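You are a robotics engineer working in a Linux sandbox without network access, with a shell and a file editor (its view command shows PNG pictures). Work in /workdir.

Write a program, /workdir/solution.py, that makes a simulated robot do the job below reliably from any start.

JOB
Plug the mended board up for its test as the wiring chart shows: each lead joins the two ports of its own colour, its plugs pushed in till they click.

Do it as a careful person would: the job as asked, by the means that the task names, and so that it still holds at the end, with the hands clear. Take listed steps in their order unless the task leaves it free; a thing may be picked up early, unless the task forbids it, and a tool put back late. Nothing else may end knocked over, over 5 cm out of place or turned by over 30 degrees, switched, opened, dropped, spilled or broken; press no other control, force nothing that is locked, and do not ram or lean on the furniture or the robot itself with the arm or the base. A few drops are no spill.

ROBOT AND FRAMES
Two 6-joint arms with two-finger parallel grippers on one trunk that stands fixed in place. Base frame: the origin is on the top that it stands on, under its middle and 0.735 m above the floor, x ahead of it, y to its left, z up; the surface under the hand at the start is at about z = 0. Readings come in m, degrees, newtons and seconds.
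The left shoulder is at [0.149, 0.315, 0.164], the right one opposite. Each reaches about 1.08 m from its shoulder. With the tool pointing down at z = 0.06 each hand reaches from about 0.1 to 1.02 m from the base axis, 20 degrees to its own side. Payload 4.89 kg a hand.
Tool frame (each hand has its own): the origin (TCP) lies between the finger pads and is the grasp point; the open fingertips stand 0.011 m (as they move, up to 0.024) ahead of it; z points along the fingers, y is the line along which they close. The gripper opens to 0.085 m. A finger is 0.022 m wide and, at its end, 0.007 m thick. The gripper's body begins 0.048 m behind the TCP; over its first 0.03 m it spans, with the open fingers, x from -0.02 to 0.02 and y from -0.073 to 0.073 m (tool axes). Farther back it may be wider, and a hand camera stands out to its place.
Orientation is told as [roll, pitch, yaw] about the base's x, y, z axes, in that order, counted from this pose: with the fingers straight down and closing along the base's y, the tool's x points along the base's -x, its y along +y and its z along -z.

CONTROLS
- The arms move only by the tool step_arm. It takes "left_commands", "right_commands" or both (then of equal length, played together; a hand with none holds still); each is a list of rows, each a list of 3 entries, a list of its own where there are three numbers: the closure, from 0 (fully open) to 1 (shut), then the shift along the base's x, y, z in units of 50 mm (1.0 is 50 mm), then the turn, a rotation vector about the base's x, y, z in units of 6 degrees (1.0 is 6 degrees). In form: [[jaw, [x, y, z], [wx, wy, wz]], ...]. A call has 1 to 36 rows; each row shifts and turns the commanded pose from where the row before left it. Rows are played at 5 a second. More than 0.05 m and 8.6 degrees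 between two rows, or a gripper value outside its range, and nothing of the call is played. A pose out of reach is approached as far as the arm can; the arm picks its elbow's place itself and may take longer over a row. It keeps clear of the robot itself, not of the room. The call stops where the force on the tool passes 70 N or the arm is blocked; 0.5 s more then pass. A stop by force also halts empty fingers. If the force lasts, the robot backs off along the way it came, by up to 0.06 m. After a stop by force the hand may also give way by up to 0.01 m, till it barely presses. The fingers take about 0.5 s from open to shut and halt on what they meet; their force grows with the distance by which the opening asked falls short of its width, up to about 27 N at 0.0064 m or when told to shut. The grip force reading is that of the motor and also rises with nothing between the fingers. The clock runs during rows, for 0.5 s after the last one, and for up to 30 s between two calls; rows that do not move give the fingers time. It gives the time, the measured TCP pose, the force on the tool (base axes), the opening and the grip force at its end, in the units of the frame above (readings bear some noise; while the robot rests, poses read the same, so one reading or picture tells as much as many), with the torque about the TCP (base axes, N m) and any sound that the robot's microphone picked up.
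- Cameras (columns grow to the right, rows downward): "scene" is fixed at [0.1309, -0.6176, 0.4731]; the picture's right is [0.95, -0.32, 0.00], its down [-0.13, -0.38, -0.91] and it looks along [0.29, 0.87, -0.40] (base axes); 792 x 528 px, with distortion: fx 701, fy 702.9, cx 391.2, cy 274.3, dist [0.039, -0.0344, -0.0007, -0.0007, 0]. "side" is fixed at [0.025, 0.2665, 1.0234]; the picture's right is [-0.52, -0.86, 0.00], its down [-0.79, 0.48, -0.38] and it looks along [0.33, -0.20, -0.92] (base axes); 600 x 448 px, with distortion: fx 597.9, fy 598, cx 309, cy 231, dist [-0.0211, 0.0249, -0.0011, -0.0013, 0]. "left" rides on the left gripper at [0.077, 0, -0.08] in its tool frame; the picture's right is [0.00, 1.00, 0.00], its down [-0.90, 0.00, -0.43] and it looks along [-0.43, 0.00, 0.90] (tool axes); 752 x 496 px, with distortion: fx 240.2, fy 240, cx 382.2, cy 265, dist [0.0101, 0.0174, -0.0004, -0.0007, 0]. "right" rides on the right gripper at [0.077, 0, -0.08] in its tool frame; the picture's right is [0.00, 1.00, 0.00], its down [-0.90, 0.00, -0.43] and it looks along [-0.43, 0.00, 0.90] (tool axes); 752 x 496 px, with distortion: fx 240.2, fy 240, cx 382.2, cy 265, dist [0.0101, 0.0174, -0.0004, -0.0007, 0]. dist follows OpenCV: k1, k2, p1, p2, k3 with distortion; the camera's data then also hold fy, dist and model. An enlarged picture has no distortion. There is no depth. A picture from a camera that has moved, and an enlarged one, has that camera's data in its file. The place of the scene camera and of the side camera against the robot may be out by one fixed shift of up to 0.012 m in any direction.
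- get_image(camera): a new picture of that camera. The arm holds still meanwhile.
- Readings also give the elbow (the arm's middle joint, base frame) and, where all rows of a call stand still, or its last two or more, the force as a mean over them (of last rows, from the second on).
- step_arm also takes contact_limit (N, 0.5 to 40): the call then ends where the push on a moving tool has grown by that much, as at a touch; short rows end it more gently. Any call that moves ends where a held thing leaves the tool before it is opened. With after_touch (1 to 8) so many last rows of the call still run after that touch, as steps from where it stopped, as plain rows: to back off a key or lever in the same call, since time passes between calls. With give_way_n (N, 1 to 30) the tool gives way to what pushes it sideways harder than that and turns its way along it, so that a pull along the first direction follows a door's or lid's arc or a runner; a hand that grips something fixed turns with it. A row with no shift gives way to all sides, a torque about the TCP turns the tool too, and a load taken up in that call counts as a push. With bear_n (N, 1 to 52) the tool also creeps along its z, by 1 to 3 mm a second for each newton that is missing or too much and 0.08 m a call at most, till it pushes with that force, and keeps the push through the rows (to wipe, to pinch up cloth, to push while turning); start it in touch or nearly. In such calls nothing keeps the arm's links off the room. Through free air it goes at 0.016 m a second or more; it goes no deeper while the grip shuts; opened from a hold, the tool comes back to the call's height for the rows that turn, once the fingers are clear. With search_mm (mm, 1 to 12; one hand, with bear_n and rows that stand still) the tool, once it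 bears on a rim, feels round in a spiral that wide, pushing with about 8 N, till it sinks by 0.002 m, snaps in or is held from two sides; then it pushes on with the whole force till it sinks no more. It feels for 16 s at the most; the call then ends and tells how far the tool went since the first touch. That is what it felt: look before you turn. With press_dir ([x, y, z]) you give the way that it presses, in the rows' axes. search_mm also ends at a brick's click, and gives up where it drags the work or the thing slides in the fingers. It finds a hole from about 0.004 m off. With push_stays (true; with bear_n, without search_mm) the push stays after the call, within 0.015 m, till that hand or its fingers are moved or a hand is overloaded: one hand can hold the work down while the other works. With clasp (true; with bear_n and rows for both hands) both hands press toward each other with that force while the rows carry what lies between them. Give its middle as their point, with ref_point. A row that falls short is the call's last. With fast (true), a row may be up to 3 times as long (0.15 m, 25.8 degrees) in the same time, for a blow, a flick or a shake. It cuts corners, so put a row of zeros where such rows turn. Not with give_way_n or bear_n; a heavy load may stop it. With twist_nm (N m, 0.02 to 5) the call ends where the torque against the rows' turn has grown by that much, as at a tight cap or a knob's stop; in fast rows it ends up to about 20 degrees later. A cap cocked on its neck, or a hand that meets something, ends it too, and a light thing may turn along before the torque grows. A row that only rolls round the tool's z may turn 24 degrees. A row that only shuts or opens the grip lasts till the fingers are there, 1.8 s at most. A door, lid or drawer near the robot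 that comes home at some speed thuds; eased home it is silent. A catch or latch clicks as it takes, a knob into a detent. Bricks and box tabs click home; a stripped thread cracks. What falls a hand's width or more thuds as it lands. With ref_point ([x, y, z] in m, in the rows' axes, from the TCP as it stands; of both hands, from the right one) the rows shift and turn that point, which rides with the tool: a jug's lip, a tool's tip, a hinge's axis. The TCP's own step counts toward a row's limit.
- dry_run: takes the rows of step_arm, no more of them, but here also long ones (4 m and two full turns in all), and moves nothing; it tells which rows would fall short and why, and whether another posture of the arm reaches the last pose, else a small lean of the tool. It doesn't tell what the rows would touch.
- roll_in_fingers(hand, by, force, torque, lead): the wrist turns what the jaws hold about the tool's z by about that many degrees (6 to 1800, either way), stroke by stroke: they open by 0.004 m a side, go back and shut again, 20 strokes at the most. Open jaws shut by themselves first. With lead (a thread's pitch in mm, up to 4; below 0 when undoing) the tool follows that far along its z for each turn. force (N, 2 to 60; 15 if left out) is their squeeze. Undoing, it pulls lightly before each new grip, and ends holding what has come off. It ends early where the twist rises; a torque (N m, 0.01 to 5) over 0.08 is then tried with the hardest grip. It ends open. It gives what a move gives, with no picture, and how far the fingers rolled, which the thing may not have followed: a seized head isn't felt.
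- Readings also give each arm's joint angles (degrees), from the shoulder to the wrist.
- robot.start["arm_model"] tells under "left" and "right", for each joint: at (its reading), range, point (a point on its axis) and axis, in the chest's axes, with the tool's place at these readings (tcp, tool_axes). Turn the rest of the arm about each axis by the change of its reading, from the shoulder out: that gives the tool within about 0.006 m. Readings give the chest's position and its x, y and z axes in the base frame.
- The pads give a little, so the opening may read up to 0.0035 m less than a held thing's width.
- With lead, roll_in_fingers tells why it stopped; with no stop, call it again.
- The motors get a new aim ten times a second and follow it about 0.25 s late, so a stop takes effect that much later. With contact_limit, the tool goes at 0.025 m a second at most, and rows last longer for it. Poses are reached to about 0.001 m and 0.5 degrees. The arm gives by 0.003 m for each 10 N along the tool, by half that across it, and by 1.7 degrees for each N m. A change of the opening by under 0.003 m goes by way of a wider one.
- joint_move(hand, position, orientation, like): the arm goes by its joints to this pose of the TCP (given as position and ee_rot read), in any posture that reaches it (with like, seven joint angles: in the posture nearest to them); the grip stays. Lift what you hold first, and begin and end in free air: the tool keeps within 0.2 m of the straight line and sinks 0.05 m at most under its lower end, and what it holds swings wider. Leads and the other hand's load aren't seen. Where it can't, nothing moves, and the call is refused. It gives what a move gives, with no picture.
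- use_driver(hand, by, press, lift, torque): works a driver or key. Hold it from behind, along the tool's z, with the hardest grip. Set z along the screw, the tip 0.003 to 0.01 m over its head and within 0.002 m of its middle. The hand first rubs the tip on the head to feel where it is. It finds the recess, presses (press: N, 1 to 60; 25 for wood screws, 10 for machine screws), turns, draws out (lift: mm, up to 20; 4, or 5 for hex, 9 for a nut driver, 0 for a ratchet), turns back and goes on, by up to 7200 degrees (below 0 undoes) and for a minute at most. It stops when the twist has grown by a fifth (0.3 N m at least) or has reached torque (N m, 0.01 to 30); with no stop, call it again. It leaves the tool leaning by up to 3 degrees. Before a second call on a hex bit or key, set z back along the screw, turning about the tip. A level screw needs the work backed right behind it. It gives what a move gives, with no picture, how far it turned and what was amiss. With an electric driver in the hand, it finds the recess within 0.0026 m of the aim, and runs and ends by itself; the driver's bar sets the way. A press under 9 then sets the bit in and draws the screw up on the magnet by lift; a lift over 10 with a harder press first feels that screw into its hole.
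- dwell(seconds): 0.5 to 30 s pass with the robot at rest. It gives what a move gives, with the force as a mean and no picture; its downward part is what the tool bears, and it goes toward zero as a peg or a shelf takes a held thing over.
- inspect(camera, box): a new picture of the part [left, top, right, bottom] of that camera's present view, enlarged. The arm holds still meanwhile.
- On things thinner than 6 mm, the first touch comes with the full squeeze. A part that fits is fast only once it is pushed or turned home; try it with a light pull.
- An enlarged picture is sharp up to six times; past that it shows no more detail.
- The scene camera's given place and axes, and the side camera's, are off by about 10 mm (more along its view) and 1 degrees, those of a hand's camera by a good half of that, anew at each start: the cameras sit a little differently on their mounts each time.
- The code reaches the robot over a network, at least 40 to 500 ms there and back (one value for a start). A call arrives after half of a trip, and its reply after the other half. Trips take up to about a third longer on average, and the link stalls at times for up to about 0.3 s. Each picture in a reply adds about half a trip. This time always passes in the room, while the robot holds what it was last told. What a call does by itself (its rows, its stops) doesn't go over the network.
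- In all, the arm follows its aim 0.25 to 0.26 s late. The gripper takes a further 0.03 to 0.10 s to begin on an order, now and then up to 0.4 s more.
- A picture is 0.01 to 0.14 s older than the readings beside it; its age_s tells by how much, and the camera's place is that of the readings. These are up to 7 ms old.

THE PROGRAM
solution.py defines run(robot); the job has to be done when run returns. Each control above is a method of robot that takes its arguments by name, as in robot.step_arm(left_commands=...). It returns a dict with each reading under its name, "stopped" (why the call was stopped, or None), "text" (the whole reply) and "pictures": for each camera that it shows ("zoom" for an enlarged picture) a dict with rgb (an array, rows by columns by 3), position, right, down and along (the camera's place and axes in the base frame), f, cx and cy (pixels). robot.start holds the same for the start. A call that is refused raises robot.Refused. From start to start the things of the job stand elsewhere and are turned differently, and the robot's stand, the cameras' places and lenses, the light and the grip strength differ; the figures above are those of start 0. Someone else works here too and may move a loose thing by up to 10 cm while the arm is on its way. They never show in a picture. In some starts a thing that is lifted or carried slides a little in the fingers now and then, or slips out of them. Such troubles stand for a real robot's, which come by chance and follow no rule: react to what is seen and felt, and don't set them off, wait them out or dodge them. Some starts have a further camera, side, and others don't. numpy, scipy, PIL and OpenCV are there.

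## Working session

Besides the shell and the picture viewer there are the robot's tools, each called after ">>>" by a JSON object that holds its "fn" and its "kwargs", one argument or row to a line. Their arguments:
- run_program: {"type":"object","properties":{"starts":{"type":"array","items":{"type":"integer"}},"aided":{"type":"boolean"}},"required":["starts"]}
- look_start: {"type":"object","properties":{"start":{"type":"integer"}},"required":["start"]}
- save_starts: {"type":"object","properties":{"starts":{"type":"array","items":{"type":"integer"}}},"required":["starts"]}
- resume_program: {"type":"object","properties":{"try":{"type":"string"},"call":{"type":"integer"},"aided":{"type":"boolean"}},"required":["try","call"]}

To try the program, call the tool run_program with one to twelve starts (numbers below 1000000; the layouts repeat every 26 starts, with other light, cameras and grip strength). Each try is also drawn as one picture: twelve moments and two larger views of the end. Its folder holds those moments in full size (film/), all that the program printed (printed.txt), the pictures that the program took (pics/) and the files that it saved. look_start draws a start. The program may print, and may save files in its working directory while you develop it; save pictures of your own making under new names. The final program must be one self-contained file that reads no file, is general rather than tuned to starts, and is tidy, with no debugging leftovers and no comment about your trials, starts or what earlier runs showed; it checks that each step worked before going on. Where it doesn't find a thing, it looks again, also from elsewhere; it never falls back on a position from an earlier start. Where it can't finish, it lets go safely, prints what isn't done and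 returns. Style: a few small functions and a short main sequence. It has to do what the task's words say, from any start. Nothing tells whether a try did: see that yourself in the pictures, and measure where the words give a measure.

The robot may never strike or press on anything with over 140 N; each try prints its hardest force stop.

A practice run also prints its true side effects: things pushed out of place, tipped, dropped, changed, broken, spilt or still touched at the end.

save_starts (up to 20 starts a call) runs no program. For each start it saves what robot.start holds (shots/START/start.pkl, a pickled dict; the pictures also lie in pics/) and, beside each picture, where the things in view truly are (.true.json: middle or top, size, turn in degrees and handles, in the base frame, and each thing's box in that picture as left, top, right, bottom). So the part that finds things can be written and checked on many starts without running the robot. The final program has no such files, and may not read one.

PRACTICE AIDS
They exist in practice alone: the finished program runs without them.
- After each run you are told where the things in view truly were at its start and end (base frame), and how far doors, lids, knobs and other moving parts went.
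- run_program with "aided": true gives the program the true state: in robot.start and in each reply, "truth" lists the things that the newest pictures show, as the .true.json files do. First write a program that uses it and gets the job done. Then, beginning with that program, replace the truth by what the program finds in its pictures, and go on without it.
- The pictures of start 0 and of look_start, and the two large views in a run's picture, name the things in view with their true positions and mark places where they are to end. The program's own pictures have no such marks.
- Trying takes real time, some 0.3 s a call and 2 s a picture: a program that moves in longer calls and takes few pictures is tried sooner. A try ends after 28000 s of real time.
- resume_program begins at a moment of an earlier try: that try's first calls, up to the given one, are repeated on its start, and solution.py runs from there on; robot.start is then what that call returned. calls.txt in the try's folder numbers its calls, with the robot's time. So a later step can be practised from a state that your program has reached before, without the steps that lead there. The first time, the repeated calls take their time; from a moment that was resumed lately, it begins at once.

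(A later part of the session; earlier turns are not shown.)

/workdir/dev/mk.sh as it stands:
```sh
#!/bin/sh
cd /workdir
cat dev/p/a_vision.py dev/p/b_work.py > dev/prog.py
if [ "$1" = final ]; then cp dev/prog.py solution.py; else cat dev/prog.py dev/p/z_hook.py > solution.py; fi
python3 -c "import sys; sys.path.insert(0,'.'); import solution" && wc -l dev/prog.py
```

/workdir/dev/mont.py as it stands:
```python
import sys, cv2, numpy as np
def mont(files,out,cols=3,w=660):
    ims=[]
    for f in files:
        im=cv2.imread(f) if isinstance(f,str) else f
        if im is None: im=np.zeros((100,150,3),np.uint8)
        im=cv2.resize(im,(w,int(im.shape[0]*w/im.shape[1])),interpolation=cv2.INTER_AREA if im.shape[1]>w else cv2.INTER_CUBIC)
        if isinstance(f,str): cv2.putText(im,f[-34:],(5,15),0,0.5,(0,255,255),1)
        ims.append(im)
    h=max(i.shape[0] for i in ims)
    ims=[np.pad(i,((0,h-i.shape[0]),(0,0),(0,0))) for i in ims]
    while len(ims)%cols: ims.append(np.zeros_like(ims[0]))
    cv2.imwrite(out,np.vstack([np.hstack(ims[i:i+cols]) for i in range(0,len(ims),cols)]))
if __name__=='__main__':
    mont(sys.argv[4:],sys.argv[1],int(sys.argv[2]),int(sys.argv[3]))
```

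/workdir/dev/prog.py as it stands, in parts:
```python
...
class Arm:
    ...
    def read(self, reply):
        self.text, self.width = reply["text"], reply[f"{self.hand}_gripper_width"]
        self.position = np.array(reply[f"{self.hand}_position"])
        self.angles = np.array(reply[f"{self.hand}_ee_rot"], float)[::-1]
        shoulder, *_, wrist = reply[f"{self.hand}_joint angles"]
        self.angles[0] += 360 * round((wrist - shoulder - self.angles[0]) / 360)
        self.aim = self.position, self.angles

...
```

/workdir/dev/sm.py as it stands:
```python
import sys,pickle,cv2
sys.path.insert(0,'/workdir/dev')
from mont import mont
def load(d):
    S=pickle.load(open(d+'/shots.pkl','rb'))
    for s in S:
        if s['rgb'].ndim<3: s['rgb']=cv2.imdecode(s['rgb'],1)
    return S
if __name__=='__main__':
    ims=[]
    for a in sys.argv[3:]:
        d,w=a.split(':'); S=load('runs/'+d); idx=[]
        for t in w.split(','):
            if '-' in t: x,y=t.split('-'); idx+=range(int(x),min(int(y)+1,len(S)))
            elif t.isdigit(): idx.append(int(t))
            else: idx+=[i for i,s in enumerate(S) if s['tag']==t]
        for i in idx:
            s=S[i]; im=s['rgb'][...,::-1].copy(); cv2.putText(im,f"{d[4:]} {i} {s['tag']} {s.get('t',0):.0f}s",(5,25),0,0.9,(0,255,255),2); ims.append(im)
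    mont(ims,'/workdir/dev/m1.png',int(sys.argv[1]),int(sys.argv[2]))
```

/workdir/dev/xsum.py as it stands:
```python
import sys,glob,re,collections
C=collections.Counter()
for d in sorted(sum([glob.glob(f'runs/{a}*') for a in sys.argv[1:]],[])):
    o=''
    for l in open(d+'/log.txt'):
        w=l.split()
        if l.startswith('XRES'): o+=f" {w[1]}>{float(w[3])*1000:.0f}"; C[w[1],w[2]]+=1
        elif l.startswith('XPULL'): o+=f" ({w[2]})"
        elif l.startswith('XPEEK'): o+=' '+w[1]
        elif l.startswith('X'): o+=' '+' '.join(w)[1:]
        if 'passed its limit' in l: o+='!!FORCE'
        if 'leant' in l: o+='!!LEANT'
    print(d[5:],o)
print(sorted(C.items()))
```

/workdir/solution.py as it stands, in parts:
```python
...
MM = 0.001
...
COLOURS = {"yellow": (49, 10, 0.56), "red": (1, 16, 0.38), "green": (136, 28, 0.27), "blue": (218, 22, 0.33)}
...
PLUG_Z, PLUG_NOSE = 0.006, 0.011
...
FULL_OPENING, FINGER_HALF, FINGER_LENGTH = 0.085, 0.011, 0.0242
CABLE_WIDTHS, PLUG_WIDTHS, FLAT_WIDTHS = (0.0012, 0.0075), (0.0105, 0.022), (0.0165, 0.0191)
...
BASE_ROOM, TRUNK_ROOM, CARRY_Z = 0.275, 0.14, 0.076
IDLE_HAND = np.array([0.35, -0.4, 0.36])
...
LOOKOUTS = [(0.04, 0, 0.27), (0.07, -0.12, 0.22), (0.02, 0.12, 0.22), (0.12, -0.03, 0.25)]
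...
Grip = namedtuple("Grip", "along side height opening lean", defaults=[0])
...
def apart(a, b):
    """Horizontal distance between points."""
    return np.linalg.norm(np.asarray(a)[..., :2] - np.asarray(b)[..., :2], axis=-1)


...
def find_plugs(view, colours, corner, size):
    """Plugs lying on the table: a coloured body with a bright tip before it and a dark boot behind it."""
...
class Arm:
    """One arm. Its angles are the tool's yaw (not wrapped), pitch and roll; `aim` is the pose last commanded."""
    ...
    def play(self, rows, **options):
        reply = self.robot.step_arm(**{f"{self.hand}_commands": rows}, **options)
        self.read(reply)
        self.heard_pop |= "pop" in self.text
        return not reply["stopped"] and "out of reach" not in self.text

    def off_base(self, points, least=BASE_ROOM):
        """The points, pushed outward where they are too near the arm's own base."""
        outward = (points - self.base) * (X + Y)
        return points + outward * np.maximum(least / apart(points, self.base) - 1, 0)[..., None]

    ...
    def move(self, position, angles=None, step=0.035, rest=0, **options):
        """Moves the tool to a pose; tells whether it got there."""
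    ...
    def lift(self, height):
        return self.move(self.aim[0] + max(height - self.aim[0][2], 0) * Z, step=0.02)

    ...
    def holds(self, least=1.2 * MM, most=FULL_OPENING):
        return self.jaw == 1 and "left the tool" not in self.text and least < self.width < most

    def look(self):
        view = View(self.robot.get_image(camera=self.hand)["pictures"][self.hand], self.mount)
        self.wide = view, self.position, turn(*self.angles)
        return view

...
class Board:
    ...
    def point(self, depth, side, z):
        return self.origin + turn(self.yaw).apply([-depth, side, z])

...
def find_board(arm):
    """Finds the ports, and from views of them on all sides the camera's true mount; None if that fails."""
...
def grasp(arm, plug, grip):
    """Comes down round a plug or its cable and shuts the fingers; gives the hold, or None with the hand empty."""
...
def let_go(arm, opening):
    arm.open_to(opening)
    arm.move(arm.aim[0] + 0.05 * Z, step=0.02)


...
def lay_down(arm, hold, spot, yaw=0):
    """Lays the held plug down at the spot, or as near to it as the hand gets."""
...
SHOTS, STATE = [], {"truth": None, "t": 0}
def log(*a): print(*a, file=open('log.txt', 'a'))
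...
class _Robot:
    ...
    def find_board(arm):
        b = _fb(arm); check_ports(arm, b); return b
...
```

```bash
cd /workdir && python3 dev/xsum.py 037; grep -n -B6 -A3 "passed its limit" runs/037_start28/log.txt | cut -c1-260
```

```text
037_start13  SUBJECT yellow none>18 PINCH none>18 mess>21 rollhand>21 droop>19 MISS mess>19 mess>21 combo>21 rollhand>12 combo>12 droop>18 mess>18 mess>18 mess>12 droop>21 droop>18 mess>18 mess>18 MISS mess>19 POP after mess
037_start17  SUBJECT yellow none>18 mess>20 noseup>21 noseup>12 noseup>12 droop>12 droop>13 MISS combo>18 MISS mess>19 mess>18 POP after mess
037_start19  SUBJECT yellow none>18 PINCH none>18 mess>21 rollhand>12 rollhand>12 MISS MISS MISS MISS MISS MISS MISS MISS MISS MISS MISS MISS MISS MISS MISS MISS MISS MISS MISS MISS MISS MISS MISS MISS MISS MISS MISS MISS MISS MISS
037_start2  SUBJECT yellow none>18 PINCH none>18 mess>21 combo>18 mess>21 noseup>12 rollhand>21 noseup>21 noseup>18 mess>13 noseup>13 POP after droop
037_start28  SUBJECT yellow none>18 mess>18 mess>18 mess>18 mess>18 mess>20 rollhand>18 mess>18 mess>12 rollhand>18 mess>18 mess>12 droop>18 MISS mess>18 mess>18!!FORCE PINCH none>18 mess>18!!FORCE MISS mess>22 rollhand>18 mess>12 MISS rollhand>18 mess>19 POP after mess
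037_start43  SUBJECT yellow none>18 mess>18 mess>19 mess>19 mess>19 rollhand>18 mess>22 combo>21 noseup>21 droop>20 droop>12 rollhand>12 noseup>18 mess>18 mess>12 noseup>12 noseup>12 rollhand>12 rollhand>12 rollhand>12 noseup>18 mess>18 mess>18 mess>12 combo>18 mess>12 rollhand>12 MISS droop>18 mess>18 mess>12 POP after noseup
[(('combo', 'flat'), 3), (('combo', 'rolled'), 3), (('droop', 'flat'), 5), (('droop', 'rolled'), 5), (('mess', 'flat'), 25), (('mess', 'rolled'), 19), (('none', 'flat'), 10), (('noseup', 'flat'), 3), (('noseup', 'rolled'), 9), (('rollhand', 'flat'), 5), (('rollhand', 'rolled'), 10)]
456-    mv 785.1 l 7 [0.406  0.1725 0.1112] [0.3, -0.2, 0.1] 0.0456 [-0.1, 0.4, 0.1]
457-  shot 58 take
458-choose_grip t=785.1 y(0.346,0.177,111|1.06) (-5, 0, 4, 27, 0) true ('y', [0.347, 0.174, 0.006], -80.0, 90) [0.2s]
459-choose_pose t=785.1 (array([0.348 , 0.1727, 0.0295]), array([111.,   0.,   0.])) [0.0s]
460-    mv 790.2 l 16 [0.3492 0.1707 0.0721] [111.2, -0.4, 0.2] 0.0269 [-0.6, 0.3, -0.4]
461-    mv 793.7 l 14 [0.3496 0.1703 0.0322] [111.0, -0.5, 0.2] 0.0273 [-0.2, 0.0, 3.7]
462:    mv 795.2 l 7 [0.3503 0.1694 0.0363] [111.0, -0.4, 0.3] 0.0127 [0.4, -0.6, 2.9] stops so far: 1, the hardest at 70 N stopped in row 4 (left hand): the force on the tool passed its limit at 70 N (the readings are from after the 
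463-    mv 796.9 l 2 [0.3504 0.1704 0.0748] [111.0, -0.4, 0.3] 0.0033 [0.8, -0.1, -0.7] stops so far: 1, the hardest at 70 N
464-take t=796.9 Hold(offset=array([ 0.0087,  0.    , -0.0242]), lean=np.float64(0.0)) [0.3s]
465-    mv 800.9 l 16 [0.3492 0.0683 0.0802] [0.1, -0.1, -0.2] 0.0033 [-0.8, 0.6, -0.3] stops so far: 1, the hardest at 70 N
--
507-    mv 871.0 l 7 [0.3549 0.1923 0.1119] [0.1, 0.1, 0.1] 0.0464 [0.2, -0.5, -0.7] stops so far: 1, the hardest at 70 N
508-  shot 64 take
509-choose_grip t=871.0 y(0.296,0.190,128|1.29) (-5, 3, 4, 27, 0) true ('y', [0.296, 0.191, 0.008], -53.0, 90) [0.2s]
510-choose_pose t=871.0 (array([0.2972, 0.1844, 0.0295]), array([127.5,   0. ,   0. ])) [0.0s]
511-    mv 876.7 l 19 [0.2979 0.1844 0.0704] [127.8, 0.2, 0.2] 0.0271 [-0.2, -0.6, 0.3] stops so far: 1, the hardest at 70 N
512-    mv 880.2 l 14 [0.2975 0.1851 0.0295] [127.7, 0.2, 0.2] 0.0271 [0.7, 0.1, 0.2] stops so far: 1, the hardest at 70 N
513:    mv 881.9 l 7 [0.3112 0.1888 0.0383] [127.7, 0.9, -2.3] 0.0238 [0.2, -1.1, 0.5] stops so far: 2, the hardest at 162 N stopped in row 4 (left hand): the force on the tool passed its limit at 162 N (the readings are from after the
514-    mv 883.2 l 3 [0.3111 0.1889 0.0382] [127.7, 0.9, -2.4] 0.0267 [0.0, -0.3, -0.1] stops so far: 2, the hardest at 162 N
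515-    mv 884.6 l 3 [0.3107 0.1891 0.0879] [127.7, 1.1, -2.5] 0.0267 [0.4, 0.4, -0.6] stops so far: 2, the hardest at 162 N
516-take t=884.6 None [0.5s]
```

```bash
cd /workdir && python3 dev/sm.py 2 752 037_start28:58,64,57,63 && sed -n 458,464p runs/037_start28/log.txt | cut -c1-420; grep -h "passed its limit" runs/0[0-3]*/log.txt | cut -c1-150 | tail -40
```

```text
choose_grip t=785.1 y(0.346,0.177,111|1.06) (-5, 0, 4, 27, 0) true ('y', [0.347, 0.174, 0.006], -80.0, 90) [0.2s]
choose_pose t=785.1 (array([0.348 , 0.1727, 0.0295]), array([111.,   0.,   0.])) [0.0s]
    mv 790.2 l 16 [0.3492 0.1707 0.0721] [111.2, -0.4, 0.2] 0.0269 [-0.6, 0.3, -0.4]
    mv 793.7 l 14 [0.3496 0.1703 0.0322] [111.0, -0.5, 0.2] 0.0273 [-0.2, 0.0, 3.7]
    mv 795.2 l 7 [0.3503 0.1694 0.0363] [111.0, -0.4, 0.3] 0.0127 [0.4, -0.6, 2.9] stops so far: 1, the hardest at 70 N stopped in row 4 (left hand): the force on the tool passed its limit at 70 N (the readings are from after the 
    mv 796.9 l 2 [0.3504 0.1704 0.0748] [111.0, -0.4, 0.3] 0.0033 [0.8, -0.1, -0.7] stops so far: 1, the hardest at 70 N
take t=796.9 Hold(offset=array([ 0.0087,  0.    , -0.0242]), lean=np.float64(0.0)) [0.3s]
    mv 109.8 l 3 [0.2011 0.1331 0.0358] [57.4, -0.1, 0.4] 0.0204 [0.2, -0.8, 2.4] stops so far: 1, the hardest at 89 N stopped in row 1 (left hand): t
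    mv 206.7 l 5 [0.1888 0.0676 0.0355] [-100.0, 0.1, -0.3] 0.027 [-0.8, -0.2, 1.4] stops so far: 1, the hardest at 70 N stopped in row 5 (left hand):
    mv 511.4 l 25 [0.3551 0.4108 0.0426] [-36.3, 0.0, 0.1] 0.0001 [-0.6, -0.4, 3.4] stops so far: 1, the hardest at 70 N stopped in row 10 (left hand)
    mv 226.2 l 25 [0.3208 0.1775 0.036 ] [82.5, 0.0, 0.2] 0.0 [-0.8, -0.1, 0.8] stops so far: 1, the hardest at 70 N stopped in row 20 (left hand): th
    mv 1198.8 l 25 [0.3603 0.0118 0.0417] [-1.8, 0.0, 0.1] 0.0 [-0.4, 0.1, 0.9] stops so far: 1, the hardest at 70 N stopped in row 13 (left hand): th
    mv 795.2 l 7 [0.3503 0.1694 0.0363] [111.0, -0.4, 0.3] 0.0127 [0.4, -0.6, 2.9] stops so far: 1, the hardest at 70 N stopped in row 4 (left hand): 
    mv 881.9 l 7 [0.3112 0.1888 0.0383] [127.7, 0.9, -2.3] 0.0238 [0.2, -1.1, 0.5] stops so far: 2, the hardest at 162 N stopped in row 4 (left hand):
```

View /workdir/dev/m1.png

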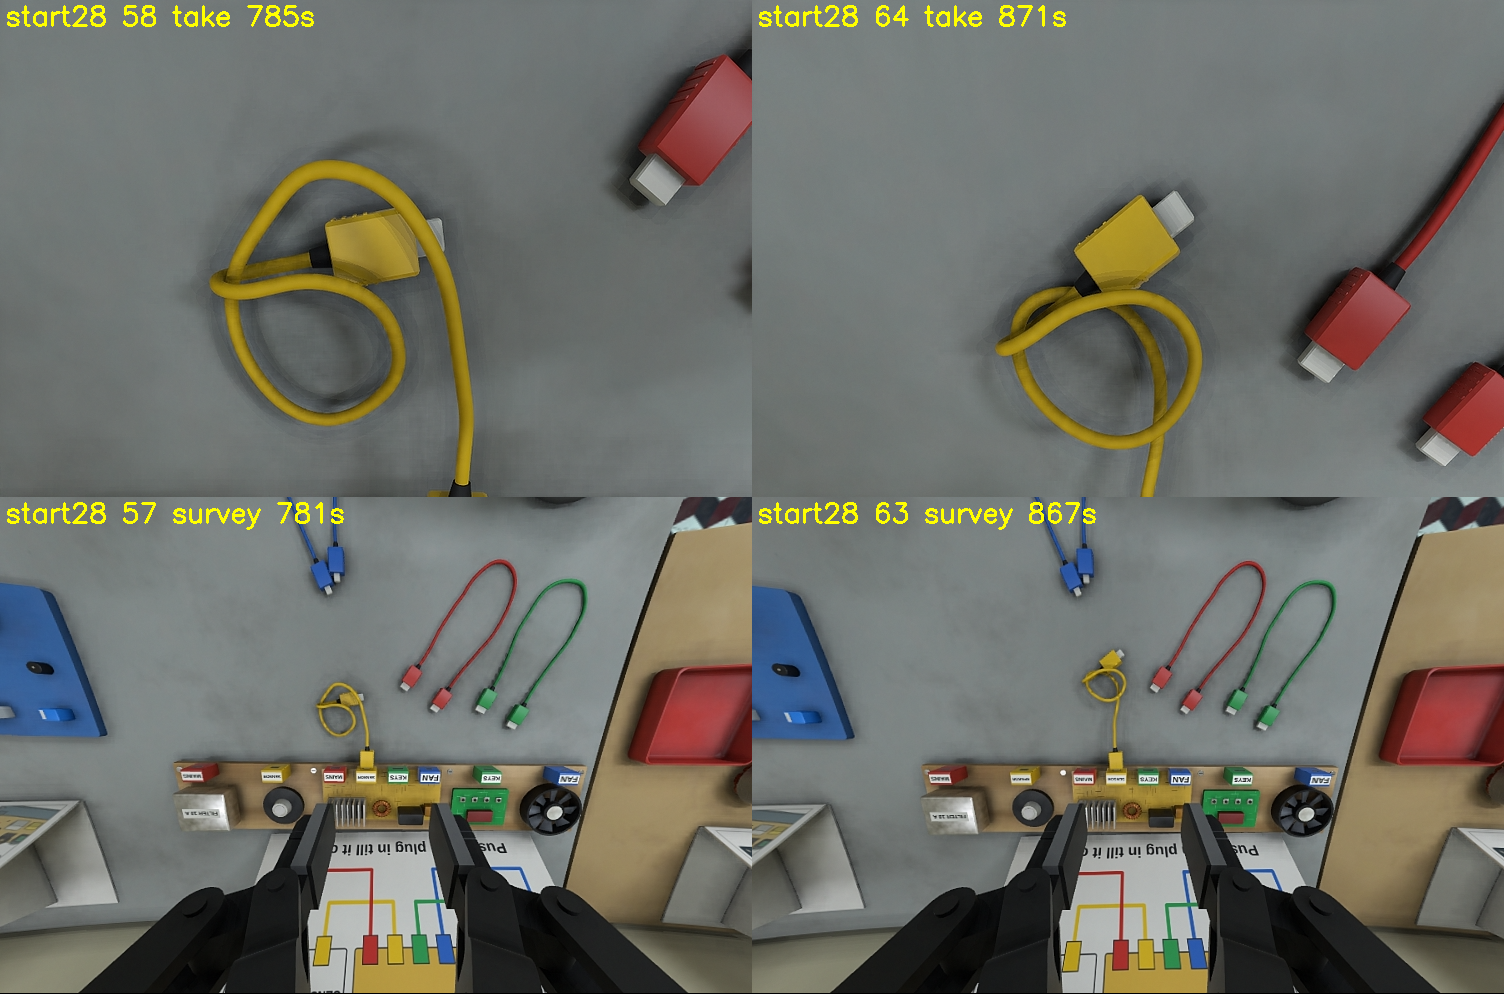

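```bash
cd /workdir && cat > dev/p/z_heap.py <<'EOF'

# ---- development: force spikes when the fingers shut in a heap of leads
import re
def fz(arm): return float(re.search(r'left_contact_force: \[(.*?)\]', arm.text)[1].split(',')[2])
def spike(arm):
    m = re.search(r'passed its limit at (\d+)', arm.text); return int(m[1]) if m else 0
_shut = Arm.shut
def x_shut(arm):
    mode, f0, z0, w0, s = STATE['rng'].choice(['now', 'soft']), fz(arm), arm.position[2], arm.width, 0
    touched = arm.position[2] - STATE['goal'][2]
    if mode == 'soft':
        if f0 > 1.2 or touched > 0.0015: arm.move(arm.position + 2 * MM * Z)
        if w0 > 0.024:
            rows = [[1 - w / FULL_OPENING, [0, 0, 0], [0, 0, 0]] for w in np.linspace(w0, 0.0195, int((w0 - 0.0195) / 0.0033) + 1)[1:]]
            arm.jaw = rows[-1][0]; arm.play(rows); s = spike(arm); w1, f1 = arm.width, fz(arm)
            if s or w1 > 0.0205 or f1 > 2:
                log('XSHUT', mode, STATE['grip'], f'dz{touched * 1000:.1f} f{f0} abort w{w1 * 1000:.1f} f{f1} spike{s}'); return
    _shut(arm)
    log('XSHUT', mode, STATE['grip'], f'dz{touched * 1000:.1f} f{f0} full w{arm.width * 1000:.1f} f{fz(arm)} spike{spike(arm)}')
Arm.shut = x_shut
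_lower = Arm.lower
def x_lower(arm, p): STATE['goal'] = p; _lower(arm, p)
Arm.lower = x_lower
def do_job(arm, other):
    other.lift(IDLE_HAND[2]); other.move(IDLE_HAND); board = find_board(arm)
    rng = STATE['rng'] = np.random.default_rng(int(abs(arm.mount[0]) * 1e7))
    for i in range(30):
        arm.move(arm.off_base(board.point(*LOOKOUTS[0])), (0, 10, 0), rest=2)
        corner = np.array([0.0, board.origin[1] - 0.45])
        plugs = [p for p in find_plugs(arm.look(), COLOURS, corner, (int(board.origin[0] / MM) - 20, 900))]
        if not plugs: break
        heap = board.point(0.15, -0.08, PLUG_Z)
        plug = plugs[rng.integers(len(plugs))] if i > 7 else max(plugs, key=lambda p: apart(p.middle, heap))
        for k in range(1 if i < 6 else 3):
            grip = Grip(rng.choice([-3, -5, -10]), rng.integers(-3, 4), rng.choice([0, 4]), rng.choice([27, 34]))
            STATE['grip'] = f'{grip.height},{grip.opening}'
            hold = grasp(arm, plug, grip)
            if hold and i >= 6 and k < 2 and arm.holds(*FLAT_WIDTHS): let_go(arm, 0.03); continue
            if hold:
                arm.lift(CARRY_Z); lay_down(arm, hold, heap + rng.uniform(-0.04, 0.04, 3) * (X + Y), rng.uniform(-100, 100)); break
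    return []
EOF
dev/mk.sh && cat dev/p/z_heap.py >> solution.py && python3 -c "import solution"
```

```text
838 dev/prog.py
```

>>> {"fn": "run_program", "kwargs": {
  "starts": [2,13,17,19]
}}

```text
start 2: the program ran to its end; ended at 1197 s after 794 calls; force stops 1, the hardest at 70 N; side effects: none; picture: runs/038_start2/film.png
truly, at the start (base frame, m): blue lead middle [0.283, 0.191, 0.003]; blue plug middle [0.38, 0.22, 0.006], turned -88.0 degrees; blue plug middle [0.382, 0.168, 0.006], turned -88.0 degrees; green lead middle [0.267, 0.429, 0.003]; green plug middle [0.367, 0.412, 0.006], turned -115.0 degrees; green plug middle [0.345, 0.365, 0.006], turned -115.0 degrees; yellow lead middle [0.238, 0.05, 0.003]; yellow plug middle [0.339, 0.06, 0.006], turned -99.0 degrees; yellow plug middle [0.33, 0.009, 0.006], turned -99.0 degrees; red lead middle [0.249, 0.334, 0.003]; red plug middle [0.345, 0.302, 0.006], turned -124.0 degrees; red plug middle [0.317, 0.259, 0.006], turned -124.0 degrees; red scrap tray middle [0.37, 0.645, 0.014], turned -90.0 degrees; blue relay middle [0.375, -0.2, 0.014], turned -90.0 degrees; round buzzer middle [0.32, -0.2, 0.011], turned -90.0 degrees; wiring chart middle [0.646, 0.252, 0.133], turned -89.0 degrees
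truly, at the end (base frame, m): blue lead middle [0.256, 0.163, 0.012]; blue plug middle [0.295, 0.202, 0.007], turned 73.0 degrees; blue plug middle [0.35, 0.184, 0.01], turned 99.0 degrees; green lead middle [0.226, 0.114, 0.007]; green plug middle [0.307, 0.171, 0.006], turned -75.0 degrees; green plug middle [0.313, 0.15, 0.009], turned -58.0 degrees; yellow lead middle [0.182, 0.176, 0.007]; yellow plug middle [0.281, 0.159, 0.015], turned 84.0 degrees; yellow plug middle [0.244, 0.114, 0.007], turned 61.0 degrees; red lead middle [0.248, 0.151, 0.005]; red plug middle [0.342, 0.12, 0.007], turned 77.0 degrees; red plug middle [0.242, 0.131, 0.016], turned -103.0 degrees; white block capacitor middle [0.375, -0.27, 0.018], turned -90.0 degrees; wiring chart middle [0.646, 0.252, 0.133], turned -89.0 degrees; power board leaflet middle [0.599, -0.44, 0.133], turned -90.0 degrees; round buzzer middle [0.32, -0.2, 0.011], turned -90.0 degrees
All four leads are plugged in.

start 13: the program ran to its end; ended at 1115 s after 757 calls; force stops 0; side effects: none; picture: runs/038_start13/film.png
truly, at the start (base frame, m): blue lead middle [0.236, 0.136, 0.003]; blue plug middle [0.336, 0.141, 0.006], turned -102.0 degrees; blue plug middle [0.326, 0.091, 0.006], turned -102.0 degrees; green lead middle [0.242, 0.387, 0.003]; green plug middle [0.337, 0.421, 0.006], turned -86.0 degrees; green plug middle [0.341, 0.369, 0.006], turned -86.0 degrees; yellow lead middle [0.251, -0.017, 0.003]; yellow plug middle [0.35, 0.006, 0.006], turned -92.0 degrees; yellow plug middle [0.348, -0.046, 0.006], turned -92.0 degrees; red lead middle [0.281, 0.279, 0.003]; red plug middle [0.375, 0.316, 0.006], turned -83.0 degrees; red plug middle [0.381, 0.265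, 0.006], turned -83.0 degrees; wiring chart middle [0.646, 0.156, 0.133], turned -89.0 degrees; red scrap tray middle [0.37, 0.595, 0.014], turned -90.0 degrees; burnt stator middle [0.285, 0.715, 0.019], turned -90.0 degrees; new copper stator middle [0.46, 0.715, 0.019], turned -90.0 degrees
truly, at the end (base frame, m): blue lead middle [0.248, 0.136, 0.003]; blue plug middle [0.351, 0.134, 0.006], turned -101.0 degrees; blue plug middle [0.333, 0.087, 0.006], turned -102.0 degrees; green lead middle [0.197, 0.051, 0.01]; green plug middle [0.261, 0.125, 0.006], turned 144.0 degrees; green plug middle [0.284, 0.07, 0.007], turned 97.0 degrees; yellow lead middle [0.228, 0.075, 0.007]; yellow plug middle [0.315, 0.122, 0.006], turned -61.0 degrees; yellow plug middle [0.253, 0.165, 0.01], turned -17.0 degrees; red lead middle [0.216, 0.042, 0.007]; red plug middle [0.278, 0.087, 0.017], turned 85.0 degrees; red plug middle [0.317, 0.043, 0.006], turned 85.0 degrees; round buzzer middle [0.32, -0.25, 0.011], turned -90.0 degrees; white block capacitor middle [0.375, -0.32, 0.018], turned -90.0 degrees; blue relay middle [0.375, -0.25, 0.014], turned -90.0 degrees; finned heat sink middle [0.265, -0.305, 0.02], turned -90.0 degrees
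All four leads are plugged in.

start 17: the program ran to its end; ended at 1173 s after 771 calls; force stops 1, the hardest at 70 N; side effects: none; picture: runs/038_start17/film.png
truly, at the start (base frame, m): blue lead middle [0.223, 0.207, 0.003]; blue plug middle [0.324, 0.203, 0.006], turned -107.0 degrees; blue plug middle [0.309, 0.153, 0.006], turned -107.0 degrees; green lead middle [0.253, 0.381, 0.003]; green plug middle [0.329, 0.447, 0.006], turned -64.0 degrees; green plug middle [0.352, 0.401, 0.006], turned -64.0 degrees; yellow lead middle [0.294, 0.03, 0.003]; yellow plug middle [0.382, 0.08, 0.006], turned -75.0 degrees; yellow plug middle [0.395, 0.03, 0.006], turned -75.0 degrees; red lead middle [0.294, 0.291, 0.003]; red plug middle [0.379, 0.345, 0.006], turned -73.0 degrees; red plug middle [0.395, 0.295, 0.006], turned -73.0 degrees; red scrap tray middle [0.37, 0.645, 0.014], turned -90.0 degrees; new copper stator middle [0.46, 0.765, 0.019], turned -90.0 degrees; blue relay middle [0.375, -0.2, 0.014], turned -90.0 degrees; wiring chart middle [0.646, 0.248, 0.133], turned -90.0 degrees
truly, at the end (base frame, m): blue lead middle [0.226, 0.194, 0.009]; blue plug middle [0.329, 0.219, 0.006], turned -88.0 degrees; blue plug middle [0.281, 0.201, 0.016], turned -54.0 degrees; green lead middle [0.222, 0.18, 0.01]; green plug middle [0.322, 0.2, 0.006], turned 97.0 degrees; green plug middle [0.255, 0.093, 0.009], turned 16.0 degrees; yellow lead middle [0.174, 0.147, 0.007]; yellow plug middle [0.255, 0.204, 0.006], turned -75.0 degrees; yellow plug middle [0.266, 0.177, 0.006], turned -68.0 degrees; red lead middle [0.224, 0.138, 0.006]; red plug middle [0.313, 0.13, 0.007], turned -77.0 degrees; red plug middle [0.315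, 0.105, 0.006], turned -87.0 degrees; white block capacitor middle [0.375, -0.27, 0.018], turned -90.0 degrees; power board leaflet middle [0.599, -0.44, 0.133], turned -90.0 degrees; finned heat sink middle [0.265, -0.255, 0.02], turned -90.0 degrees; wiring chart middle [0.646, 0.248, 0.133], turned -90.0 degrees
All four leads are plugged in.

start 19: the program ran to its end; ended at 989 s after 720 calls; force stops 2, the hardest at 70 N; side effects: none; picture: runs/038_start19/film.png
truly, at the start (base frame, m): blue lead middle [0.318, 0.316, 0.003]; blue plug middle [0.415, 0.352, 0.006], turned -124.0 degrees; blue plug middle [0.386, 0.308, 0.006], turned -124.0 degrees; green lead middle [0.232, 0.434, 0.003]; green plug middle [0.307, 0.501, 0.006], turned -63.0 degrees; green plug middle [0.331, 0.455, 0.006], turned -63.0 degrees; yellow lead middle [0.296, 0.083, 0.003]; yellow plug middle [0.392, 0.049, 0.006], turned -125.0 degrees; yellow plug middle [0.362, 0.006, 0.006], turned -125.0 degrees; red lead middle [0.253, 0.348, 0.003]; red plug middle [0.336, 0.405, 0.006], turned -70.0 degrees; red plug middle [0.353, 0.357, 0.006], turned -70.0 degrees; wiring chart middle [0.646, 0.277, 0.133], turned -91.0 degrees; burnt stator middle [0.285, 0.815, 0.019], turned -90.0 degrees; blue relay middle [0.375, -0.15, 0.014], turned -90.0 degrees; round buzzer middle [0.32, -0.15, 0.011], turned -90.0 degrees
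truly, at the end (base frame, m): blue lead middle [0.367, 0.296, 0.004]; blue plug middle [0.369, 0.199, 0.006], turned 123.0 degrees; blue plug middle [0.421, 0.252, 0.006], turned -167.0 degrees; green lead middle [0.197, 0.227, 0.005]; green plug middle [0.287, 0.244, 0.006], turned 106.0 degrees; green plug middle [0.294, 0.222, 0.006], turned 83.0 degrees; yellow lead middle [0.248, 0.185, 0.004]; yellow plug middle [0.336, 0.204, 0.006], turned -92.0 degrees; yellow plug middle [0.332, 0.23, 0.007], turned -41.0 degrees; red lead middle [0.243, 0.303, 0.007]; red plug middle [0.289, 0.219, 0.018], turned -162.0 degrees; red plug middle [0.306, 0.24, 0.021], turned -117.0 degrees; wiring chart middle [0.646, 0.277, 0.133], turned -91.0 degrees; power board leaflet middle [0.599, -0.39, 0.133], turned -90.0 degrees; round buzzer middle [0.32, -0.15, 0.011], turned -90.0 degrees; blue relay middle [0.375, -0.15, 0.014], turned -90.0 degrees
All four leads are plugged in.
```

```bash
cd /workdir && python3 - <<'EOF'
import glob,re,collections
C=collections.Counter()
for d in sorted(glob.glob('runs/038*')):
    L=open(d+'/log.txt').read().split('\n')
    for i,l in enumerate(L):
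        if l.startswith('XSHUT'):
            w=l.split(); dz=float(w[3][2:]); f0=float(w[4][1:]); sp=int(w[-1][5:]); f1=float(w[7][1:])
            key=(w[1],'touched' if dz>1.5 or f0>1.2 else 'clear',w[5]); C[key+('n',)]+=1; C[key+('spike',)]+=sp>0; C[key+('f>5',)]+=f1>5
            if sp or f1>8: print(d[5:],l)
        if 'passed its limit' in l and not L[i+1].startswith('XSHUT'): print('OTHER',d,l[:200])
for k in sorted({k[:3] for k in C}): print(k,[C[k+(x,)] for x in ('n','spike','f>5')])
EOF
```

```text
OTHER runs/038_start17     mv 719.2 l 14 [0.3211 0.154  0.0351] [-19.2, 0.2, 0.1] 0.0339 [-0.3, 0.2, 1.6] stops so far: 1, the hardest at 70 N stopped in row 13 (left hand): the force on the tool passed its limit at 70 N (t
038_start19 XSHUT now 4,34 dz6.0 f0.5 full w0.0 f1.7 spike70
OTHER runs/038_start19     mv 567.2 l 3 [0.2853 0.1968 0.0366] [58.8, -0.4, -0.1] 0.0009 [0.2, 0.0, -0.6] stops so far: 2, the hardest at 70 N stopped in row 1 (left hand): the force on the tool passed its limit at 70 N (th
OTHER runs/038_start2     mv 1003.3 l 3 [0.3036 0.151  0.0367] [58.5, -0.1, -0.2] 0.0003 [0.5, 0.6, -0.6] stops so far: 1, the hardest at 70 N stopped in row 1 (left hand): the force on the tool passed its limit at 70 N (t
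('now', 'clear', 'full') [51, 0, 0]
('now', 'touched', 'full') [53, 1, 2]
('soft', 'clear', 'abort') [5, 0, 1]
('soft', 'clear', 'full') [66, 0, 0]
('soft', 'touched', 'full') [39, 0, 0]
```

```bash
cd /workdir && for s in 17 19 2; do grep -B4 -A1 "passed its limit" runs/038_start$s/log.txt | cut -c1-135 | grep -v choose_pose; echo; done
```

```text
    mv 712.9 l 3 [0.3263 0.1507 0.0358] [-19.2, -0.3, 0.1] 0.0339 [0.3, -0.4, 0.6]
    mv 714.2 l 3 [0.3263 0.1506 0.0859] [-19.2, -0.3, 0.1] 0.0339 [0.5, 0.0, -0.1]
    mv 715.8 l 1 [0.322  0.1526 0.0654] [-19.2, 0.2, 0.1] 0.0339 [-0.2, -0.1, 0.5]
    mv 719.2 l 14 [0.3211 0.154  0.0351] [-19.2, 0.2, 0.1] 0.0339 [-0.3, 0.2, 1.6] stops so far: 1, the hardest at 70 N stopped in row 
    mv 720.7 l 1 [0.3219 0.1538 0.0353] [-19.2, 0.2, 0.1] 0.0339 [0.1, -0.1, 0.3] stops so far: 1, the hardest at 70 N

    mv 559.6 l 9 [0.2862 0.1969 0.0695] [58.8, -0.3, -0.2] 0.034 [-0.2, 0.7, 0.7]
    mv 562.9 l 14 [0.2854 0.1962 0.035 ] [58.8, -0.3, -0.2] 0.034 [1.1, 0.1, 0.3] stopped in row 14 (left hand): the force on the tool 
    mv 563.6 l 1 [0.2852 0.1963 0.0355] [58.8, -0.3, -0.2] 0.034 [0.5, -0.1, 0.5]
    mv 566.4 l 7 [0.2851 0.1967 0.0357] [58.8, -0.3, -0.2] 0.0 [0.5, -1.2, 1.7] stops so far: 1, the hardest at 70 N stopped in row 7 (
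XSHUT now 4,34 dz6.0 f0.5 full w0.0 f1.7 spike70
    mv 567.2 l 3 [0.2853 0.1968 0.0366] [58.8, -0.4, -0.1] 0.0009 [0.2, 0.0, -0.6] stops so far: 2, the hardest at 70 N stopped in row 
    mv 568.4 l 3 [0.286  0.1975 0.0869] [58.8, -0.4, -0.1] 0.0341 [0.4, -0.4, 0.2] stops so far: 2, the hardest at 70 N

    mv 999.5 l 14 [0.3032 0.1507 0.0363] [58.5, 0.1, -0.1] 0.0274 [-0.2, -0.1, 1.4] stopped in row 13 (left hand): the force on the too
    mv 1000.3 l 1 [0.3032 0.1507 0.0366] [58.5, 0.1, -0.1] 0.0274 [-0.4, 0.4, 1.0]
    mv 1002.5 l 7 [0.3037 0.1512 0.0363] [58.5, -0.3, -0.2] 0.0 [-0.6, 0.2, 0.8]
XSHUT now 4,27 dz7.1 f1.0 full w0.0 f0.8 spike0
    mv 1003.3 l 3 [0.3036 0.151  0.0367] [58.5, -0.1, -0.2] 0.0003 [0.5, 0.6, -0.6] stops so far: 1, the hardest at 70 N stopped in row
    mv 1004.5 l 3 [0.3035 0.1515 0.0877] [58.5, -0.2, -0.3] 0.0276 [-0.2, 0.1, 1.4] stops so far: 1, the hardest at 70 N
```

```bash
cd /workdir && grep -h "XSHUT.*abort" runs/038*/log.txt; grep -h "XSHUT.*full" runs/038*/log.txt | awk '{print substr($7,2)}' | awk '{printf "%d\n",$1+0.5}' | sort -n | uniq -c | tr '\n' ';'; grep -h "XRES" runs/03[567]*/log.txt | awk '$4>0.0191{printf "%.1f ",$4*1000}'
```

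```text
XSHUT soft 4,34 dz-0.5 f0.3 abort w20.6 f-0.1 spike0
XSHUT soft 0,34 dz-0.4 f0.0 abort w21.2 f0.5 spike0
XSHUT soft 0,34 dz0.5 f0.5 abort w21.3 f3.5 spike0
XSHUT soft 0,34 dz-2.0 f0.1 abort w21.1 f5.5 spike0
XSHUT soft 4,27 dz-0.2 f-0.1 abort w21.0 f1.0 spike0
     59 0;      3 2;     11 3;      7 4;      1 6;      1 13;    122 18;      3 19;      2 20;21.1 21.1 20.6 21.1 21.3 21.3 21.3 21.2 20.7 20.5 19.5 19.9 21.2 20.0 21.9 21.1 19.4 19.5 21.1 21.3 20.2 21.2 19.6 20.5 21.2 20.8 20.3 20.9 21.4 19.7 20.2 20.9 21.1 21.3 20.5 20.6 21.4 20.8 20.9 20.8 20.5 21.4 21.4 21.1 20.6 21.1 21.4 19.8 21.6 21.6 21.4 20.7 19.8 
```

```bash
cd /workdir && for s in 2 13 17 43 28; do echo "== $s"; grep -B5 -m1 "pop" runs/037_start$s/log.txt | cut -c1-125 | grep -v "choose_pose"; done; python3 dev/sm.py 4 376 037_start2:$(grep -B12 -m1 "pop" runs/037_start2/log.txt | grep shot | awk '{print $2}' | tail -1 | awk '{print $1-3"-"$1+2}')
```

```text
== 2
    mv 729.1 l 7 [0.3432 0.071  0.0258] [-30.6, -0.4, 0.0] 0.0134 [0.2, -0.2, 4.2]
    mv 730.3 l 3 [0.3432 0.0706 0.0745] [-30.6, -0.2, 0.0] 0.0134 [0.4, -0.5, 0.0]
take t=730.3 Hold(offset=array([ 0.0022,  0.    , -0.0198]), lean=np.float64(0.0)) [0.3s]
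XRES noseup rolled 0.0134
    mv 732.7 l 9 [0.3882 0.1339 0.2254] [-30.7, 0.2, -0.2] 0.0134 [0.6, -0.6, -1.0]
    mv 736.3 l 15 [0.3886 0.1334 0.2753] [-0.2, 60.2, -0.4] 0.0134 [-0.5, -0.6, -1.0] heard: pop
== 13
    mv 848.2 l 14 [0.2935 0.1074 0.0314] [79.3, 24.9, -0.2] 0.0344 [-0.9, -0.5, -0.3]
    mv 860.1 l 7 [0.2939 0.1078 0.0327] [79.5, 25.1, 0.0] 0.0186 [-1.3, 0.6, 3.5]
    mv 861.5 l 3 [0.2936 0.1082 0.0758] [79.5, 25.1, 0.0] 0.0186 [0.8, 0.7, -1.9]
take t=861.5 Hold(offset=array([ 0.0119,  0.    , -0.0239]), lean=np.float64(25.0)) [0.2s]
XRES mess flat 0.0186
    mv 869.4 l 36 [0.3012 0.0755 0.0784] [-171.6, 25.2, -0.2] 0.0194 [-0.2, -0.3, -0.4] heard: pop
== 17
take t=567.3 Hold(offset=array([ 0.0057,  0.    , -0.0203]), lean=np.float64(0.0)) [0.2s]
XRES mess flat 0.0181
    mv 575.0 l 36 [0.3353 0.0888 0.077 ] [143.3, -0.1, 0.1] 0.0185 [2.2, 1.0, -0.5] left hand out of reach, approached as far
    mv 579.0 l 19 [0.3385 0.0789 0.0475] [142.6, 0.1, 0.7] 0.018 [0.5, 1.0, 0.0] left hand out of reach, approached as far as
    mv 580.0 l 1 [0.3388 0.0791 0.0484] [142.6, 0.1, 0.8] 0.018 [0.7, 0.0, -0.2]
    mv 581.6 l 3 [0.3388 0.0791 0.0483] [142.6, 0.1, 0.8] 0.046 [0.1, 0.4, -0.6] heard: pop
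== 43
    mv 1215.3 l 14 [0.3597 0.1249 0.0282] [-35.9, 0.1, 0.2] 0.0342 [0.0, 0.0, 1.3]
    mv 1217.6 l 7 [0.3603 0.1246 0.0284] [-35.8, 0.1, -0.1] 0.0122 [0.5, 1.7, 3.5]
    mv 1218.8 l 3 [0.3599 0.1256 0.0747] [-35.8, 0.1, -0.2] 0.0122 [0.2, -0.4, -0.1]
take t=1218.8 Hold(offset=array([ 0.0043,  0.    , -0.0224]), lean=np.float64(0.0)) [0.3s]
XRES mess rolled 0.0122
    mv 1221.0 l 8 [0.385  0.1314 0.2012] [-35.9, -0.1, -0.3] 0.0122 [0.2, -0.6, -0.8] heard: pop stopped in row 8 (left hand)
== 28
    mv 1080.5 l 35 [0.3686 0.1954 0.0795] [-175.8, 0.4, 0.0] 0.0184 [0.0, 0.2, 0.4] stops so far: 2, the hardest at 162 N
    mv 1084.9 l 17 [0.3694 0.1952 0.0314] [-175.7, 0.3, 0.0] 0.0184 [0.4, 0.2, 0.5] stops so far: 2, the hardest at 162 N sto
    mv 1085.8 l 1 [0.3694 0.1952 0.0314] [-175.7, 0.3, 0.0] 0.0184 [0.0, -0.4, -0.3] stops so far: 2, the hardest at 162 N
    mv 1087.3 l 3 [0.3694 0.1952 0.0314] [-175.7, 0.3, 0.0] 0.0461 [0.2, 0.8, 0.2] stops so far: 2, the hardest at 162 N
    mv 1088.7 l 3 [0.3694 0.1963 0.0822] [-175.7, 0.4, 0.0] 0.0461 [-0.6, 0.5, -0.2] stops so far: 2, the hardest at 162 N
    mv 1095.0 l 28 [0.3976 0.2188 0.2695] [-0.2, 9.8, 0.1] 0.0461 [-0.6, -0.2, -0.1] heard: pop stops so far: 2, the hardest 
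```

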